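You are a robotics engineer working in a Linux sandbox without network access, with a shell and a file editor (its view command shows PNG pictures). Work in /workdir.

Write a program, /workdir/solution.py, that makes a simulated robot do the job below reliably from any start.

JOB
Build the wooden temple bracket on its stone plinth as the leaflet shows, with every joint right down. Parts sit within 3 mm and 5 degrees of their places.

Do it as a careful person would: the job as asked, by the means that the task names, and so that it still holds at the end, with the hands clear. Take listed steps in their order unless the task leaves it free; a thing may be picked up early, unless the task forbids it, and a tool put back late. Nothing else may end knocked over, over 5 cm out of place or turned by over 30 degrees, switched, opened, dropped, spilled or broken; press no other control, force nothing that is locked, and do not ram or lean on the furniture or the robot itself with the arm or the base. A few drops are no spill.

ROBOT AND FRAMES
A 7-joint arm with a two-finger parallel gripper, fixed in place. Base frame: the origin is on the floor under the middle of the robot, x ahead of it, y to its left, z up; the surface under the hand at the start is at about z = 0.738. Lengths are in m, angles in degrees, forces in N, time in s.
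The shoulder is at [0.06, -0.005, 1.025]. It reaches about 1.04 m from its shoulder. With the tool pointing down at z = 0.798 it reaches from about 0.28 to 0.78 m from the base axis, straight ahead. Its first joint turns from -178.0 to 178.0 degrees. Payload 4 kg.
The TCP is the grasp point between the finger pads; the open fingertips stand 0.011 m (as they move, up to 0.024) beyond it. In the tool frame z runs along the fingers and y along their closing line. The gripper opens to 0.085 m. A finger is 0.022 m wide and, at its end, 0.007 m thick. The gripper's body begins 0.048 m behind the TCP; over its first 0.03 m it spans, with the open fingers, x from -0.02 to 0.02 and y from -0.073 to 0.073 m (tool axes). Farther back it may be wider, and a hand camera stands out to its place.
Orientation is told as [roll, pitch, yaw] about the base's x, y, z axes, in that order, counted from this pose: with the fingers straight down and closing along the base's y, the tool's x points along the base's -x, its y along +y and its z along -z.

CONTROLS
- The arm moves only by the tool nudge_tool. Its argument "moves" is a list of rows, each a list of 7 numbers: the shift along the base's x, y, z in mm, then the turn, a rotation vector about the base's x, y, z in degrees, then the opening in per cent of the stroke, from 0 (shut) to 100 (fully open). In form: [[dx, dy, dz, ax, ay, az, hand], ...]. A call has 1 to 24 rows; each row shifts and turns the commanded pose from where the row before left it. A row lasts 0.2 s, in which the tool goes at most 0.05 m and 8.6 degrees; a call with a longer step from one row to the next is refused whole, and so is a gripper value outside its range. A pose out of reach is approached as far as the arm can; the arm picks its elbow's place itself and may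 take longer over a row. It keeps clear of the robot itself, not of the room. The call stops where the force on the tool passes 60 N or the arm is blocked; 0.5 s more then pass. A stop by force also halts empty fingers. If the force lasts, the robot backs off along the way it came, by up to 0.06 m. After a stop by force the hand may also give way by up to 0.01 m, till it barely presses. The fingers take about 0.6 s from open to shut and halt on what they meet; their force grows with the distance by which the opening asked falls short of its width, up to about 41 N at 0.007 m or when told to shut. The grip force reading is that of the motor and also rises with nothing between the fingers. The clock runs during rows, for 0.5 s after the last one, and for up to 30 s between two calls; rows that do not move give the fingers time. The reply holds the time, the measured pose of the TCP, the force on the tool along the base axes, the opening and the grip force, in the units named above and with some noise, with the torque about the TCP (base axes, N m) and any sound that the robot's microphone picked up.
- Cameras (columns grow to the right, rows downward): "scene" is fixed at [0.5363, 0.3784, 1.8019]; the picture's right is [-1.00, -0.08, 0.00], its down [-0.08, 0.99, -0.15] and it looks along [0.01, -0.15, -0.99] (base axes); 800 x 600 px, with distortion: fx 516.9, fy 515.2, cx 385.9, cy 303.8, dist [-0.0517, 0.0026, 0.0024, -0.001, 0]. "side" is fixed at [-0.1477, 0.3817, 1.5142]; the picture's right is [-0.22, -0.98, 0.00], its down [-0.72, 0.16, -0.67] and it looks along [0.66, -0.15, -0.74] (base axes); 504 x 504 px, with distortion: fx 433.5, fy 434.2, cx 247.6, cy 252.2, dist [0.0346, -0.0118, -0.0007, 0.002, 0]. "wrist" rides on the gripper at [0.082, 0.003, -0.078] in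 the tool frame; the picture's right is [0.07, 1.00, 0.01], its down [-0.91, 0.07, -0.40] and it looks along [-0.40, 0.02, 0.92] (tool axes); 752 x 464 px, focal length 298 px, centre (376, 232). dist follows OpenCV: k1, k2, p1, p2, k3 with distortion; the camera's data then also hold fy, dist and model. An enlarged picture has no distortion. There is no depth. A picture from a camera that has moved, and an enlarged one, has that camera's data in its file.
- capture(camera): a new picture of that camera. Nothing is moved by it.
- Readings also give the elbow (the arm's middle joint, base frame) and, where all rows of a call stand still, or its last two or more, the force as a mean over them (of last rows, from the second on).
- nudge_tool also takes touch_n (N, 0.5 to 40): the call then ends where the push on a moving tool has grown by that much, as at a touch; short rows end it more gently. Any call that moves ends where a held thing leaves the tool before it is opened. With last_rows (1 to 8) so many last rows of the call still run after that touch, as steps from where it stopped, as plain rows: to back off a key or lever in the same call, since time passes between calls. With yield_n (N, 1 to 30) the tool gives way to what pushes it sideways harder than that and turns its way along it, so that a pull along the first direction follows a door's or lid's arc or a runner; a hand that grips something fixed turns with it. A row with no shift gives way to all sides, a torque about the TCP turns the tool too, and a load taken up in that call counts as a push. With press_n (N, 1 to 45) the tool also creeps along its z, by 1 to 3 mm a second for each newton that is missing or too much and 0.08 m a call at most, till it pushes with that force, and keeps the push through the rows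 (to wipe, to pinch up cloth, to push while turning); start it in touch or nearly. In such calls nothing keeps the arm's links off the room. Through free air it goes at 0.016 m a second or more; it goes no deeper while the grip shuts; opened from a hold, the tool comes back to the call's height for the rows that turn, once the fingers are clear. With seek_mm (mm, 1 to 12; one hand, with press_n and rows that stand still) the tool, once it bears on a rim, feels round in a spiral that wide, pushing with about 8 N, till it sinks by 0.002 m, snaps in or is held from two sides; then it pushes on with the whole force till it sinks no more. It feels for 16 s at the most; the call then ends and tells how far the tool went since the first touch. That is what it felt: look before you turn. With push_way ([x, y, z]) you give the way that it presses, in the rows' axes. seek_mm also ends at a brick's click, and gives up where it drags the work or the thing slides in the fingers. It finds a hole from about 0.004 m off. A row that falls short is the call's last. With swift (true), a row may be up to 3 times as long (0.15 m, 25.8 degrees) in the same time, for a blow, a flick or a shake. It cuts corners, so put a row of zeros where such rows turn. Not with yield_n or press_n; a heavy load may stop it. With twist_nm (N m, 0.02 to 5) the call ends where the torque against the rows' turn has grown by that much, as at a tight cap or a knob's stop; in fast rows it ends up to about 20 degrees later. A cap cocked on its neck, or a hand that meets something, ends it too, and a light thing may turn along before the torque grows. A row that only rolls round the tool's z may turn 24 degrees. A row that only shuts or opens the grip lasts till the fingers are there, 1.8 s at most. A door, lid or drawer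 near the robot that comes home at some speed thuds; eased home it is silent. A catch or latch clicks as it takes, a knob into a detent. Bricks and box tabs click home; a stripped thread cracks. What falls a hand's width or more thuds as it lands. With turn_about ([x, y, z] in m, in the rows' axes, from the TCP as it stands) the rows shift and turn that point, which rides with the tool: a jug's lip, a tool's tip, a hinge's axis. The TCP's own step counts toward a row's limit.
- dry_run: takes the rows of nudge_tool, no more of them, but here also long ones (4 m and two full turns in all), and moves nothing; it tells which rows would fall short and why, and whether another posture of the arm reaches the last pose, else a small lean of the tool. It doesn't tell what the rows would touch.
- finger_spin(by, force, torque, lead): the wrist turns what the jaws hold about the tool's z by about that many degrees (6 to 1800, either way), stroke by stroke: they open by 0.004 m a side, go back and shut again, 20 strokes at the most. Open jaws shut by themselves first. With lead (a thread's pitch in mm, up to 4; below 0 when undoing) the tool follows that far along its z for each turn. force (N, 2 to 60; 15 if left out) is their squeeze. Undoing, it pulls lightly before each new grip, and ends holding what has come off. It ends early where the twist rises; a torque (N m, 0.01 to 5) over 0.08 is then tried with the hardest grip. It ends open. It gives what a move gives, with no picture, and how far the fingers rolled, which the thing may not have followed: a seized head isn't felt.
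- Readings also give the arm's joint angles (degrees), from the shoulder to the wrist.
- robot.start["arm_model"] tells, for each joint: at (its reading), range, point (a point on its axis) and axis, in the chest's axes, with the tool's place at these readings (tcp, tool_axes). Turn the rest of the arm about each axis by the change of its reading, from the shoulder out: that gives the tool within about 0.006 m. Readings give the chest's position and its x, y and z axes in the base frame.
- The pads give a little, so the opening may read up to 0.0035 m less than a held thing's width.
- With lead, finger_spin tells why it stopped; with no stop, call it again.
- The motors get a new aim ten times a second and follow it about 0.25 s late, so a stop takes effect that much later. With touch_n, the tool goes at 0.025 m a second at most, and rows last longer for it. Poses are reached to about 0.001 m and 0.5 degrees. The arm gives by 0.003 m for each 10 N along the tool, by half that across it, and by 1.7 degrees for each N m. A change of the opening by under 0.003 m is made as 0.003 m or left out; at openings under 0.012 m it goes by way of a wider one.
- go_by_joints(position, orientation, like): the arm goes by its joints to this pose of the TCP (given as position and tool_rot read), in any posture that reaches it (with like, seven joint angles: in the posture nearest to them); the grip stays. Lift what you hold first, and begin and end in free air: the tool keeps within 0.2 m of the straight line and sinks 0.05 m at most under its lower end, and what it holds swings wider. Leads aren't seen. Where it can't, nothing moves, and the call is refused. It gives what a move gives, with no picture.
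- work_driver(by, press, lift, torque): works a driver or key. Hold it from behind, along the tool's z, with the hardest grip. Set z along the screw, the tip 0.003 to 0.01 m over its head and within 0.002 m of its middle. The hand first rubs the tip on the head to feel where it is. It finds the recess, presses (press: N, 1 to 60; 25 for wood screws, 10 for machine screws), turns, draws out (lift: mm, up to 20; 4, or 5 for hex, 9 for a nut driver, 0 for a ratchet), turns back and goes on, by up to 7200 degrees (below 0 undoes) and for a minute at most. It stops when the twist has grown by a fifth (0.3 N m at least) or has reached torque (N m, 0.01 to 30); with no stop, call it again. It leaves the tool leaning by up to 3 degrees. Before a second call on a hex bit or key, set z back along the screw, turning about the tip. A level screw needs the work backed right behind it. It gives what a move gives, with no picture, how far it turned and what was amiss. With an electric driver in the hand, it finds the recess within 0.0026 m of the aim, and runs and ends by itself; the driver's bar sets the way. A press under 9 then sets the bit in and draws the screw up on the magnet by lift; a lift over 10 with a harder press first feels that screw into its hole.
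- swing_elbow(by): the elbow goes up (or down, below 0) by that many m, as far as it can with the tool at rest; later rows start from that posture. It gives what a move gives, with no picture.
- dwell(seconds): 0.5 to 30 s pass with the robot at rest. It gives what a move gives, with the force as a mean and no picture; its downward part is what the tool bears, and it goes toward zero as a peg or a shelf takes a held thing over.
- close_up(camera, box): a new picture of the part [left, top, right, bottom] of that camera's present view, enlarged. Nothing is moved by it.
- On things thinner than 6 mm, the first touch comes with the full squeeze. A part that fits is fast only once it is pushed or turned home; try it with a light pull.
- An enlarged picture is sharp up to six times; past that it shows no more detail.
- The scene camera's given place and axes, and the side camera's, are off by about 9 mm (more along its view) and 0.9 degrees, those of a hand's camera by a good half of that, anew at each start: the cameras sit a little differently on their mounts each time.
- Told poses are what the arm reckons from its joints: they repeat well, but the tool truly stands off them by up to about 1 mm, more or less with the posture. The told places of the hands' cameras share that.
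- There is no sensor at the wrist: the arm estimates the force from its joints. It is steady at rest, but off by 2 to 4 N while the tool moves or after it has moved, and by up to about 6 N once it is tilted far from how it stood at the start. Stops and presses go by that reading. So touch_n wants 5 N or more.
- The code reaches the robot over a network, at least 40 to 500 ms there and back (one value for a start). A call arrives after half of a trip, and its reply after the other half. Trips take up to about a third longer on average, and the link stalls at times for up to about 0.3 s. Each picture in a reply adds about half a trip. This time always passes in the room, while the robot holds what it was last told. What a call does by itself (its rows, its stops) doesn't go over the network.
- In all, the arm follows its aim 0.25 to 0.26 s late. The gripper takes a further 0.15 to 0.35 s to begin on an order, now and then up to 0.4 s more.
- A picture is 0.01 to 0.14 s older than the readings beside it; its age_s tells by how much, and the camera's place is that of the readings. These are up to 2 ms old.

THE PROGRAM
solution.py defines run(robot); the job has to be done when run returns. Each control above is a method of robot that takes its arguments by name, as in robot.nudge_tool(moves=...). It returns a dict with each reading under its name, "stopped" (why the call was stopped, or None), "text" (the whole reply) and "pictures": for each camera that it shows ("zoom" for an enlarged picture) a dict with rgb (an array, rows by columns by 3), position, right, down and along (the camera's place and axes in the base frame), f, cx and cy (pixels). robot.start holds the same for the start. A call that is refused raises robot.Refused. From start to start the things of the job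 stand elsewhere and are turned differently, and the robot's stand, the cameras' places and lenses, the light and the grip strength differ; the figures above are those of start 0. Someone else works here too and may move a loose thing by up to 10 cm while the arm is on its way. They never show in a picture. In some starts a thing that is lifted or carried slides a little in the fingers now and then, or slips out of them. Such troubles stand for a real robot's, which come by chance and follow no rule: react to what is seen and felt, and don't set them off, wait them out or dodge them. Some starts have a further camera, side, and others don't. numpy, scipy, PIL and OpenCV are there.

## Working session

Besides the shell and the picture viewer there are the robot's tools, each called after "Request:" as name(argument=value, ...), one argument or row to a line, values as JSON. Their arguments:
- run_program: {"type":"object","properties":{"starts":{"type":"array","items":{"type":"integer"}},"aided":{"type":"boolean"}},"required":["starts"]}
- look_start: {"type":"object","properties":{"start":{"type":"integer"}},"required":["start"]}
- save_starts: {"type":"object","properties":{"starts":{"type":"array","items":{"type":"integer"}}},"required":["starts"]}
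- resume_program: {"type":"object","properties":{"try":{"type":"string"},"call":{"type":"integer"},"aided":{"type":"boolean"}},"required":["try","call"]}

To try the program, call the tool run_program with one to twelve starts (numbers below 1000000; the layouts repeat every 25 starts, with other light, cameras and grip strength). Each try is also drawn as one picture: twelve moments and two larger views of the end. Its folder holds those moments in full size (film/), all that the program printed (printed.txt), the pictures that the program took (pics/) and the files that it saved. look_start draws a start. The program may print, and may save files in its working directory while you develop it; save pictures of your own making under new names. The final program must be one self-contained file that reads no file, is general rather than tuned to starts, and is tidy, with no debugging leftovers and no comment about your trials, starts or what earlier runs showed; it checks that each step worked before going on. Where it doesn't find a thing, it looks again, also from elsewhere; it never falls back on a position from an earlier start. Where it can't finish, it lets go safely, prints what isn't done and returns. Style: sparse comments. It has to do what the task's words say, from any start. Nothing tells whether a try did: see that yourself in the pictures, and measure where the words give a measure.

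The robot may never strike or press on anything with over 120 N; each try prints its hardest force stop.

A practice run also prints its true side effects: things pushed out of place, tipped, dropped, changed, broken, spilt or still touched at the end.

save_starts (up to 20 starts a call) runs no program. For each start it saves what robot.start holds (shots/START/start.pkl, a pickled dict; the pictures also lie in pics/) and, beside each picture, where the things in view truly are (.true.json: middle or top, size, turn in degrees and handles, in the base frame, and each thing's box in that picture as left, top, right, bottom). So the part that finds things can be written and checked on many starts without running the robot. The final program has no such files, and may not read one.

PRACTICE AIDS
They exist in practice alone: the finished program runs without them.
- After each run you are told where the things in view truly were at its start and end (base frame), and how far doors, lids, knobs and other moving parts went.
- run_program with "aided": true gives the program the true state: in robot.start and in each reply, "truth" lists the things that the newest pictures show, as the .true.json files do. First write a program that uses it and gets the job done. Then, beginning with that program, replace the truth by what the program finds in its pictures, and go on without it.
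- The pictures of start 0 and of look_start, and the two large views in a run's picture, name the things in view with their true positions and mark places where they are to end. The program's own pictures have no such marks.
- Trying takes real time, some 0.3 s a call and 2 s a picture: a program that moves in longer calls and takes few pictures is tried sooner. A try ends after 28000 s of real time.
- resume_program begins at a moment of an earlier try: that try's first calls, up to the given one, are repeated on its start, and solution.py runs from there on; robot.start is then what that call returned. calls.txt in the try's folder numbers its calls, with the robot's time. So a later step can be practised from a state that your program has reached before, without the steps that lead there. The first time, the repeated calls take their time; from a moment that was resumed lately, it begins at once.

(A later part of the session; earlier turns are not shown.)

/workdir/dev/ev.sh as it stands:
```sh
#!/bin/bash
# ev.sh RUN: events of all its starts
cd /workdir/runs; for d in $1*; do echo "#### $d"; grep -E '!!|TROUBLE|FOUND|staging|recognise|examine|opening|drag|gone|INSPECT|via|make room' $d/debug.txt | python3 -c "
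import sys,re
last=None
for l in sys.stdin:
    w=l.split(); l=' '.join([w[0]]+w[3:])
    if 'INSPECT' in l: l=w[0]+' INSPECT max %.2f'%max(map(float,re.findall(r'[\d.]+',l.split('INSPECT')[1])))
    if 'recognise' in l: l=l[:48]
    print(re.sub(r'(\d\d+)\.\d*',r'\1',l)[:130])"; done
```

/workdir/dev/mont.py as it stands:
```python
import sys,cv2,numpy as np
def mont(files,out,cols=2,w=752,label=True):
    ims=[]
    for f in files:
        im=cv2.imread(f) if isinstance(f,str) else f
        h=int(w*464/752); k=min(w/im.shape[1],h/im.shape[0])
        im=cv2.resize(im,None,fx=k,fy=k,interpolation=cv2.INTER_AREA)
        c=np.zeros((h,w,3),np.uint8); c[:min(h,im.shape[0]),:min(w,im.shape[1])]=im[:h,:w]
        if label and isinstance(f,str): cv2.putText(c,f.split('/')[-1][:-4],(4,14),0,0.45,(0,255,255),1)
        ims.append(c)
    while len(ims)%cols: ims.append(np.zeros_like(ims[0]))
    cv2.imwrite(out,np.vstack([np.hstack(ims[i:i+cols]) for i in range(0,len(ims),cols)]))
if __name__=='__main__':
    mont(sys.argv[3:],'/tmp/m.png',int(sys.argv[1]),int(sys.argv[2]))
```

View /tmp/m.png

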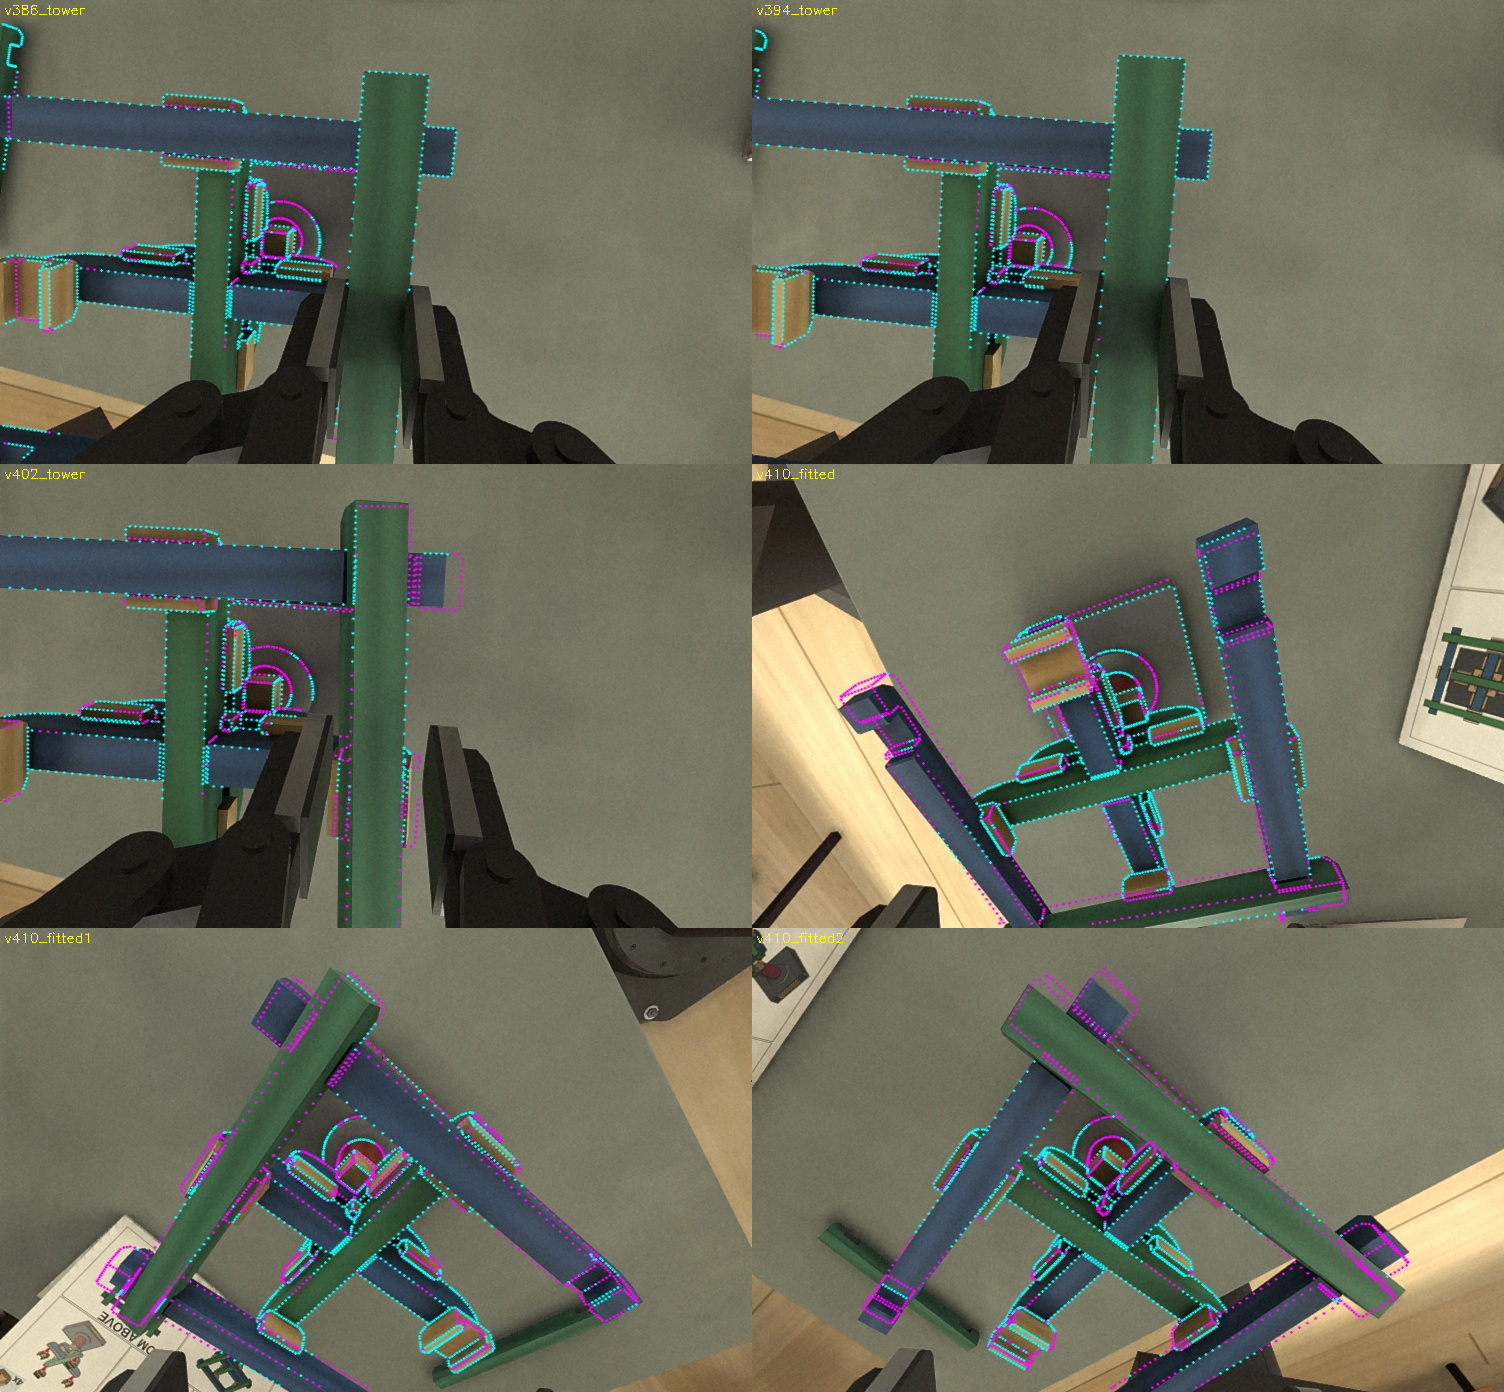

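```bash
cd /workdir/runs; for s in 15 20 21 23 24; do echo "## $s"; grep -E 'sight|TROUBLE|stopped|SEATED' 022_start$s/debug.txt | grep -B3 -A4 retry | grep -v '^--' | awk '{$2="";$3="";print}' | grep -vE ' [23][0-9]\.[0-9]+ ?\] \[.*F.*xx' | cut -c1-120; done | head -90
```

```text
## 15
123   sight ([-0.47 -0.67 27.11] [ 0.11 -0.3 0.17]) F [ 1.4 -0.8 -1. ]
124   stopped stopped in row 18: the force on the tool changed by as much as was asked; the commanded pose now lies on t
125   sight ([-1. 0.06 10.36] [0.16 0.27 0.31]) F [-1.2 -1.1 -0.2]
125   TROUBLE retry short green arm
128   sight ([ 0.15 -0.2 39.21] [-0.28 -0.21 -0.28]) F [ 1. -1.4 -1. ]
131   sight ([-0.74 -0.28 26.43] [ 0.26 0.23 -0.27]) F [ 0.4 -0.6 -0.3]
133   sight ([-0.52 -0.12 -0.04] [ 0.23 0.26 -0.26]) F [-0.7 -0.6 0.4]
136   SEATED short green arm [ 1.44 -0.24 -0. ] -0.38
182   sight ([ 0.66 0.19 21.91] [-0.11 -0.02 -0.02]) F [ 0.2 -0.7 -0.4]
185   sight ([-0.6 -0.89 8.98] [-0.1 -0.05 -0.02]) F [ 0.2 -0.8 -0.9]
187   sight ([0.8 0.13 2.07] [-0.24 -0.48 0.05]) F [-2.5 1.7 3.2]
187   TROUBLE retry grooved block
190   sight ([ 0.07 -1.19 20.63] [-0.01 0.43 -0. ]) F [ 0.1 -1.2 -1.4]
196   sight ([ 0.09 -0.73 8.82] [-0.02 -0.14 0.02]) F [-0.2 0.1 -1.5]
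198   sight ([ 1.81 -0.75 1.51] [-0.07 -0.1 0.08]) F [-2.3 0.1 3.1]
201   SEATED grooved block [-0.74 0.69 -0. ] -0.03
386   sight ([ 4.39 -0.55 39.41] [-0.08 -2.25 0.23]) F [-0.4 -0.7 -0.7]
389   sight ([-0.45 -0.31 21.68] [-0.06 0.35 -0.24]) F [-0.5 -0.9 -1.4]
391   sight ([-1.17 1.15 2.08] [-0.4 -0.69 0.23]) F [ 0.9 -0.9 3.1]
391   TROUBLE retry green beam
394   sight ([-0.46 0.12 34.37] [0.02 0.41 0.26]) F [-0.5 -0.1 0.1]
397   sight ([-0.45 -0.15 21.39] [ 0.05 0.3 -0.21]) F [ 0.3 0.2 -1.1]
399   sight ([-0.15 -0.61 0.71] [ 0.05 0.31 -0.21]) F [-0.1 -0.9 0.2]
402   TROUBLE the tower is not as it was
## 20
210   sight ([-0.21 0.36 22.79] [ 0.06 0.08 -0.09]) F [-1.7 -0.9 -1.4]
213   sight ([-0.16 -0.06 9.75] [ 0.1 0.09 -0.13]) F [-0.4 -0.3 -1.1]
215   sight ([-0.16 0.13 2.17] [ 0.07 0.23 -0.15]) F [-2.5 -2.2 3.4]
215   TROUBLE retry grooved block
218   sight ([-0.64 -0.18 21.83] [ 0.07 -0.01 -0.12]) F [-0.5 -1. -2. ]
221   sight ([-0.01 -0.22 9.82] [ 0.08 -0.02 -0.12]) F [-0.3 0.7 -0.5]
223   sight ([-0.33 0.3 0.05] [ 0.07 0.15 -0.11]) F [ 0.4 -0.3 -1.4]
226   SEATED grooved block [ 0.36 -0.24 -0. ] 0.42
## 21
116   sight ([ 0.44 -0.66 11.95] [-0.18 -0.08 0.23]) F [-1.2 0.4 -1.4]
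117   stopped stopped in row 10: the force on the tool changed by as much as was asked; the commanded pose now lies on t
118   sight ([-0.16 -0.37 7.76] [-0.31 0.09 0.15]) F [-2. 0.9 -0.2]
118   TROUBLE retry large cross block
121   sight ([ 0.43 33.03 24.65] [-0.03 -0.3 0.14]) F [-0.5 0.9 0.2]
124   sight ([ 0.04 -0.42 12.12] [-0.04 0.17 0.13]) F [-1.3 -1.5 -0.1]
126   sight ([ 0.01 -0.26 -0.09] [-0.01 0.15 0.14]) F [-2.1 -1.1 1.1]
129   SEATED large cross block [-0.06 0.52 0. ] -0.08
429   sight ([ 0.13 1.37 32.91] [-0.22 -0.09 1.04]) F [-0.4 1.1 1.1]
432   sight ([-0.28 -0.33 21.72] [-0.23 0.18 0.14]) F [-1.2 0.7 2.3]
434   sight ([-1.86 -0.75 2.03] [0.15 0.29 0.02]) F [-2.3 2.2 4.3]
434   TROUBLE retry green beam
437   sight ([ 0.15 0.64 33.53] [-0.14 0.35 0.45]) F [-0.9 -0.8 1.8]
440   sight ([ 0.25 -0.34 21.6 ] [-0.01 0.08 -0.1 ]) F [-1.2 0.4 0.4]
442   sight ([-0.08 -0.18 -1.4 ] [ 0.01 -0.06 0.98]) F [-1.4 1. 1.9]
445   SEATED green beam [ 1.46 0.63 -0. ] -0.07
## 23
223   sight ([-0.24 -0.32 21.07] [-0.07 0.28 0.27]) F [1. 1.3 1.9]
226   sight ([ 0.06 -0.16 8.62] [-0.1 0.32 -0.23]) F [0.6 1.1 1.7]
228   sight ([0.52 0.17 2.07] [-0.13 -0.04 -0.25]) F [-1.4 -1.1 5.3]
228   TROUBLE retry grooved block
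231   sight ([-0.35 0.14 21.2 ] [-0.08 0.18 0.29]) F [0.6 1.4 0.3]
234   sight ([-0.16 -0.17 8.45] [ 0.27 0.19 -0.16]) F [-0.2 1.2 0.3]
236   sight ([ 0.78 -0.11 1.91] [ 0.31 -0.1 -0.2 ]) F [-1.5 -0.8 4.2]
239   SEATED grooved block [ 0.4 -0.54 -0. ] -0.13
300   sight ([-0.74 0.29 38.05] [-0.07 0.1 -0.32]) F [-0.2 0.9 -0.2]
303   sight ([ 0.5 0.3 25.53] [-0.01 0.03 0.25]) F [-0.9 1. 1.8]
305   sight ([-0.64 0.77 6.78] [ 0.55 4.67 -0.03]) F [-0.1 0.9 6.6]
305   TROUBLE retry long green arm
308   sight ([-0.4 -0.08 39.6 ] [0.08 2.2 0.03]) F [ 0.9 0.4 -1.3]
312   sight ([ 0.52 -0.12 24.57] [ 0.13 -0.06 0.01]) F [0. 0.4 0. ]
314   sight ([-0.5 0.79 4.98] [0.22 4.05 0.2 ]) F [0.6 0.1 6.5]
314   TROUBLE retry long green arm
317   sight ([ 0.2 -0.34 37.86] [-0. 1.25 0.16]) F [ 0. -0.7 -1.4]
320   sight ([ 1.49 -0.46 25.29] [-0.19 0.34 0.08]) F [ 1. 0.5 -0.7]
323   sight ([ 1.14 -0.2 25.77] [-0.04 0.32 0.04]) F [-0.6 0.7 -0.8]
325   sight ([0.2 0.4 6.31] [0.4 2.95 0.08]) F [-1. 0.6 7.4]
325   TROUBLE retry long green arm
328   sight ([ 0.68 -0.13 36.88] [-0.05 0.55 0.07]) F [0.8 0.7 0.1]
331   sight ([-0.73 0.45 25.69] [0.19 0.27 0.02]) F [0.8 1.1 0.3]
333   sight ([-0.26 -0.28 0.99] [-0.09 0.22 0.02]) F [ 0.2 0.6 -0.8]
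336   SEATED long green arm [ 0.18 -0.26 -0. ] -0.15
## 24
240   sight ([-0.17 0.35 21.98] [-0.17 0.02 0.06]) F [-0.5 0.7 -0.4]
245   sight ([-0.05 0.26 9.65] [ 0.29 -0.22 0.09]) F [-0.3 1.9 -0.3]
247   sight ([1.33 0.37 2.39] [ 0.32 -0.22 0.1 ]) F [-0.6 0.1 3.1]
247   TROUBLE retry grooved block
250   sight ([-0.1 0.31 22.63] [-0.18 0.01 0.13]) F [-0.4 1.3 0.4]
254   sight ([-0.11 -0.59 9.95] [-0.17 -0.07 0.16]) F [-0.1 1.1 0.6]
256   sight ([1.83 0.62 2.38] [ 0.49 0.15 -0.35]) F [-1.7 0.7 4.2]
256   TROUBLE retry grooved block
259   sight ([ 0.19 -0.25 22.55] [0.05 0.01 0.02]) F [-0.9 0.8 -0.6]
262   sight ([1.12 0.37 9.86] [ 0.04 -0.06 0.07]) F [-0.5 1.8 -1.2]
264   sight ([0.23 0.2 0.48] [ 0.04 -0.09 0.07]) F [-0.5 1.1 -0.4]
267   SEATED grooved block [-1.06 -0.07 -0. ] -0.07
```

```bash
cd /workdir; dev/ev.sh 022_start24 | awk '!/recognise/ || !s[$1]++' | head -40; dev/ev.sh 022_start23 | tail -8;  grep -A14 -B6 'not as it was' runs/022_start23/debug.txt | cut -c1-150; dev/ev.sh 022_start18; dev/ev.sh 022_start19; dev/ev.sh 022_start21
```

```text
#### 022_start24
66 examine [734 549 757] (long blue arm blue beam)
76 via
76 TROUBLE no free way for the hand
76 examine [728 540 757] (long blue arm blue beam)
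90 recognise 70 ((0.18 90) (0.18 90) (0.17 179) 
98 recognise 71 ((0.15 162) (0.14 90) (0.13 19) 
98 examine [347 614 757] (long blue arm blue beam)
113 recognise 4269 ((0.91 0) (0.64 179) (0.64 83
113 FOUND blue beam [308 646 754] 0.91 0.44 0.27
113 FOUND blue beam [368 637 754] 0.94 0.52 0.18
113 FOUND long blue arm [372 553 759] 0.79 0.06 0.16
155 TROUBLE the short blue arm did not come up
156 opening 0.00 19 [277 401 799]
156 examine [300 375 774] (short blue arm)
178 recognise 4174 ((0.77 0) (0.13 73) (0.12 107
178 FOUND short blue arm [297 378 760] 0.77 0.03 0.55
247 TROUBLE retry grooved block
256 TROUBLE retry grooved block
343 TROUBLE the fingers missed the long green arm
343 examine [420 468 759] (long green arm)
366 recognise 3542 ((0.95 0) (0.18 73) (0.17 107
366 FOUND long green arm [418 548 760] 0.95 0.14 0.44
537 INSPECT max 1.38
537 examine [555 441 945] (grooved block green beam)
559 recognise 2099 ((0.95 0) (0.57 84) (0.55 180
559 FOUND green beam [556 442 945] 0.95 0.27 190
564 examine [532 -90 757] (grooved block)
586 examine [-104 678 757] (grooved block)
586 via
586 TROUBLE no free way for the hand
586 examine [270 286 757] (grooved block)
594 examine [501 371 770] (grooved block)
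612 examine [531 -88 757] (grooved block)
634 examine [-107 681 757] (grooved block)
634 via
634 TROUBLE no free way for the hand
634 examine [269 287 757] (grooved block)
649 examine [501 371 770] (grooved block)
668 examine [531 -88 757] (grooved block)
388 === drag grooved block [859 103 754] (20 [-95 -73 0. ])
394 examine [859 103 754] (grooved block)
410 recognise 1746 ((0.87 0) (0.87 0) (0.57 178)
410 FOUND grooved block [779 41 755] 0.87 0.30 0.56
503 INSPECT max 2.88
520 TROUBLE the tower is not as it was
536 INSPECT max 3.09
560 INSPECT max 1.98
512  934  872   sight ([ 0.41  0.47 33.96] [0.08 0.18 0.18]) F [ 0.1  0.8 -1.6]
515  937  875 held [-0.02  0.01  0.2 ] [-0.    0.16  0.  ] (1.00)
515  937  875   sight ([-0.37  0.   21.18] [0.08 0.32 0.18]) F [ 0.6  0.  -1.1]
517  941  889 held [-0.01  0.03  0.11] [-0.   -0.08  0.01] (1.00)
517  941  889   sight ([ 0.66 -0.03 -0.57] [ 0.05  0.05 -1.64]) F [-0.5  0.6 -0.2]
520  945  895 tower [-0.48 -0.37  0.  ] 0.80 (1.00 0.90 0.42 0.95)
520  945  895 TROUBLE the tower is not as it was
528  965  906 follow plinth 0.70 [-0.  0.  0.]
528  965  906   fitted [ 0.52  0.23 -0.  ] (0.64 0.00 0.94 0.93 0.90 0.76 0.88 0.86 0.66 0.89 0.79 0.87 0.48 0.63 0.69 0.83 0.49 0.40 0.40 0.28)
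528  965  906 sits green beam 0.90 305.25 [ 0.71 -0.03 -0.79] -0.59
528  965  906 sits green beam 0.92 341.75 [ 0.94  0.87 -0.4 ] -0.06
536  988  919 follow plinth 0.68 [0. 0. 0.]
536  988  919   fitted [ 0.73  0.16 -0.  ] (0.64 0.00 0.86 0.84 0.91 0.73 0.82 0.78 0.69 0.88 0.78 0.84 0.48 0.64 0.75 0.79 0.45 0.37 0.40 0.26)
536  988  919 sits green beam 0.83 304.00 [ 1.09 -0.33 -0.74] -0.61
536  988  919 sits green beam 0.85 343.00 [ 1.47  0.54 -0.42] -0.27
536  988  919 INSPECT [0.   0.73 0.9  0.7  0.66 0.74 0.99 0.18 0.44 1.19 0.61 0.88 1.24 1.7  0.29 1.97 1.22 3.09 0.78 1.22]
536  988  919 === plan green beam [452.98 258.61 919.32] (7 12.17 15.00 [-31.06   0.    25.81])
538  994  922 locate green beam [ 0.01  0.2  -0.37] 1.00
541  999  927 gripped 16.80 16.85 [-0.7 -1.  -0.5]
544 1003  934 held [-1.01  0.18  0.09] [-0.01 -0.43  0.08] (1.00)
544 1003  934 tower [ 0.36 -0.48  0.  ] 0.74 (0.00 0.59 0.72)
#### 022_start18
63 examine [780 65 758 ] (small cross block grooved block)
77 recognise 1977 ((0.85 0) (0.68 0) (0.67 0) (0
77 FOUND small cross block [737 143 758] 0.85 0.48 0.71
77 recognise 1680 ((0.82 1) (0.81 1) (0.62 176) 
77 FOUND grooved block [777 82 758] 0.82 0.88 0.86
91 recognise 2206 ((0.78 0) (0.78 0) (0.58 179) 
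91 recognise 2206 ((0.79 0) (0.78 0) (0.78 0) (0
91 FOUND grooved block [595 47 758] 0.79 0.41 0.68
91 examine [591 43 758 ] (grooved block)
105 recognise 2107 ((0.92 1) (0.92 1) (0.59 177)
105 FOUND grooved block [675 -52 758] 0.92 0.81 0.79
112 recognise 2237 ((0.74 1) (0.74 1) (0.57 174)
112 recognise 2237 ((0.74 1) (0.74 1) (0.74 1) (
112 FOUND grooved block [774 -57 758] 0.74 0.59 0.46
119 recognise 2236 ((0.88 0) (0.88 0) (0.57 176)
119 FOUND grooved block [ 684 -150 758] 0.88 0.46 0.67
299 TROUBLE the long green arm is not where it was
299 examine [446 405 762 ] (long green arm)
321 recognise 2248 ((0.93 0) (0.20 73) (0.13 86)
321 FOUND long green arm [386 380 763] 0.93 0.33 0.72
499 INSPECT max 1.89
#### 022_start19
118 TROUBLE the short blue arm is not where it was
118 examine [394 9.46 747 ] (short blue arm)
141 recognise 4264 ((0.88 0) (0.16 73) (0.13 107
141 FOUND short blue arm [373 103 747] 0.88 0.12 0.37
455 INSPECT max 2.63
481 INSPECT max 2.11
#### 022_start21
71 examine [523 -5.2 750] (column)
85 recognise 4908 ((0.89 0) (0.88 0) (0.77 0) (0
85 FOUND column [757 -10 765] 0.89 0.27 0.49
118 TROUBLE retry large cross block
434 TROUBLE retry green beam
453 INSPECT max 1.54
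```

```bash
cd /workdir/runs/022_start23; awk '$1>=425 && $1<=503' debug.txt | grep -E 'plan|SEATED|sits|sight|tower|fitted|INSP' | awk '{$2="";$3="";print}' | cut -c1-140; python ../../dev/mont.py 2 752 v503_fitted*.jpg ../022_start24/v537_fitted*.jpg; grep '^537' ../022_start24/debug.txt | cut -c1-170
```

```text
426   tower [ 0.31 -0.04 -0. ] 0.92 (0.95 0.99)
426   SEATED grooved block [-1.26 0.84 -0. ] 0.05
426   sits grooved block 0.96 92.50 [-0.2 -0.3 -1.12] -0.92
426   === plan blue beam [624.35 363.02 754.57] (7 9.36 0.00 [-28.08 0. 33.76])
434   tower [-0.16 0.44 -0. ] 0.88 (0.00)
434   sight ([ 0.93 0.07 24.51] [ 0.02 -0.28 0.1 ]) F [-1.1 0.7 1.1]
437   sight ([-0.45 0.65 10.02] [0.3 0.39 0.08]) F [ 0.6 -0.3 0.9]
439   sight ([ 0.35 -0.68 -0.33] [-0.13 0.17 0.06]) F [ 0.1 -0.3 1.2]
442   tower [ 0.14 0.45 -0. ] 0.85 (0.78 0.90)
442   SEATED blue beam [-1.4 0.16 -0. ] -0.03
442   sits blue beam 0.94 182.00 [-0.37 -0.41 -1.19] -1.04
442   === plan blue beam [296.47 499.91 754.57] (7 9.36 15.00 [-31.79 0. 28.52])
451   tower [ 0.02 -0.9 -0. ] 0.86 (0.00)
451   sight ([-0. -0.13 21.77] [-0.03 -0.55 -0.07]) F [ 0. 1.6 -0.1]
454   sight ([ 0.49 -0.47 10.32] [-0.2 -0.39 -0.06]) F [0.5 1. 0.7]
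456   sight ([-0.22 0.58 -0.23] [-0.16 -0.51 -0.06]) F [-0.2 0.7 0.2]
459   tower [ 0.05 0.01 -0. ] 0.86 (0.85 0.83)
459   SEATED blue beam [-0.49 -0.08 -0. ] -0.59
459   sits blue beam 0.96 145.25 [-0.26 -0.16 -1.41] -0.93
459   === plan green beam [412.53 509.83 754.57] (7 12.17 15.00 [-31.06 0. 25.81])
468   tower [-0.01 0.35 -0. ] 0.83 (0.00 0.99 0.85)
468   sight ([-0.25 -0.61 33.52] [ 0.09 -0.84 -0.08]) F [-0.3 0.2 -0.4]
471   sight ([ 0.71 0.11 20.89] [-0.08 0. -0.06]) F [ 0.5 -0.6 -1.4]
473   sight ([ 0.52 -0.42 -0.49] [-0.05 -0.3 0.31]) F [ 0.8 2.1 -1.1]
476   tower [ 0.04 0.19 -0. ] 0.88 (1.00 0.94 0.91 0.95)
476   SEATED green beam [-0.51 -0.3 -0. ] 0.63
476   sits green beam 1.00 113.00 [ 0.17 -0.23 -0.9 ] -0.37
476   === plan green beam [301.3 568.89 754.57] (7 12.17 15.00 [-31.06 0. 25.81])
487   tower [-0.54 -0.3 -0. ] 0.85 (0.00 0.82 0.98)
487   sight ([-0.1 0.06 34.17] [-0.05 -0.47 -0.7 ]) F [0.6 0.1 0.2]
490   sight ([ 0.05 0.29 21.33] [ 0.27 0.37 -0.2 ]) F [ 0.1 1.1 -0.4]
492   sight ([ 0.31 -0.18 -0.05] [ 0.04 -0.11 -0.75]) F [-0.7 -0.8 2.6]
495   tower [-0.03 0.06 -0. ] 0.79 (1.00 0.90 0.46 0.93)
495   SEATED green beam [ 0.37 -1.34 -0. ] 0.76
495   sits green beam 1.00 109.00 [ 0.15 -0.11 -0.96] -0.40
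503   fitted [ 0.49 0.21 -0. ] (0.69 0.00 0.91 0.88 0.96 0.85 0.92 0.81 0.81 0.94 0.84 0.86 0.44 0.78 0.67 0.87 0.30 0.88 0.29 0.68)
503   sits green beam 0.93 318.25 [ 1.14 -0.66 -0.7 ] -0.60
503   sits green beam 0.95 351.25 [ 1.2 1.89 -0.49] -0.39
503   INSPECT [0. 0.75 0.9 0.71 0.69 0.75 0.94 0.26 0.49 1.18 0.66 0.9 1.11 1.78 0.29 1.95 1.37 2.88 0.63 1.51]
503   === plan green beam [452.46 259.57 919.32] (7 12.17 15.00 [-31.06 0. 25.81])
537 1112  918 follow plinth 0.79 [0. 0. 0.]
537 1112  918   fitted [0.14 1.07 0.  ] (0.66 0.00 0.66 0.79 0.94 0.87 0.88 0.88 0.83 0.95 0.86 0.95 0.82 0.82 0.84 0.93 0.85 0.94 0.83 0.78)
537 1112  918 sits green beam 0.90 264.00 [-0.27  0.43  1.36] 2.35
537 1112  918 sits green beam 0.89 356.00 [ 0.36  1.14 -0.18] 0.11
537 1112  918 sits grooved block 0.54 297.75 [-0.12  1.17  0.21] 0.37
537 1112  918 INSPECT [0.   1.23 1.38 1.23 0.96 0.79 0.95 0.36 0.86 0.85 0.71 0.91 0.84 0.79 0.79 0.62 0.68 1.09]
537 1112  918 examine [555.72 441.66 945.14] (grooved block green beam)
```

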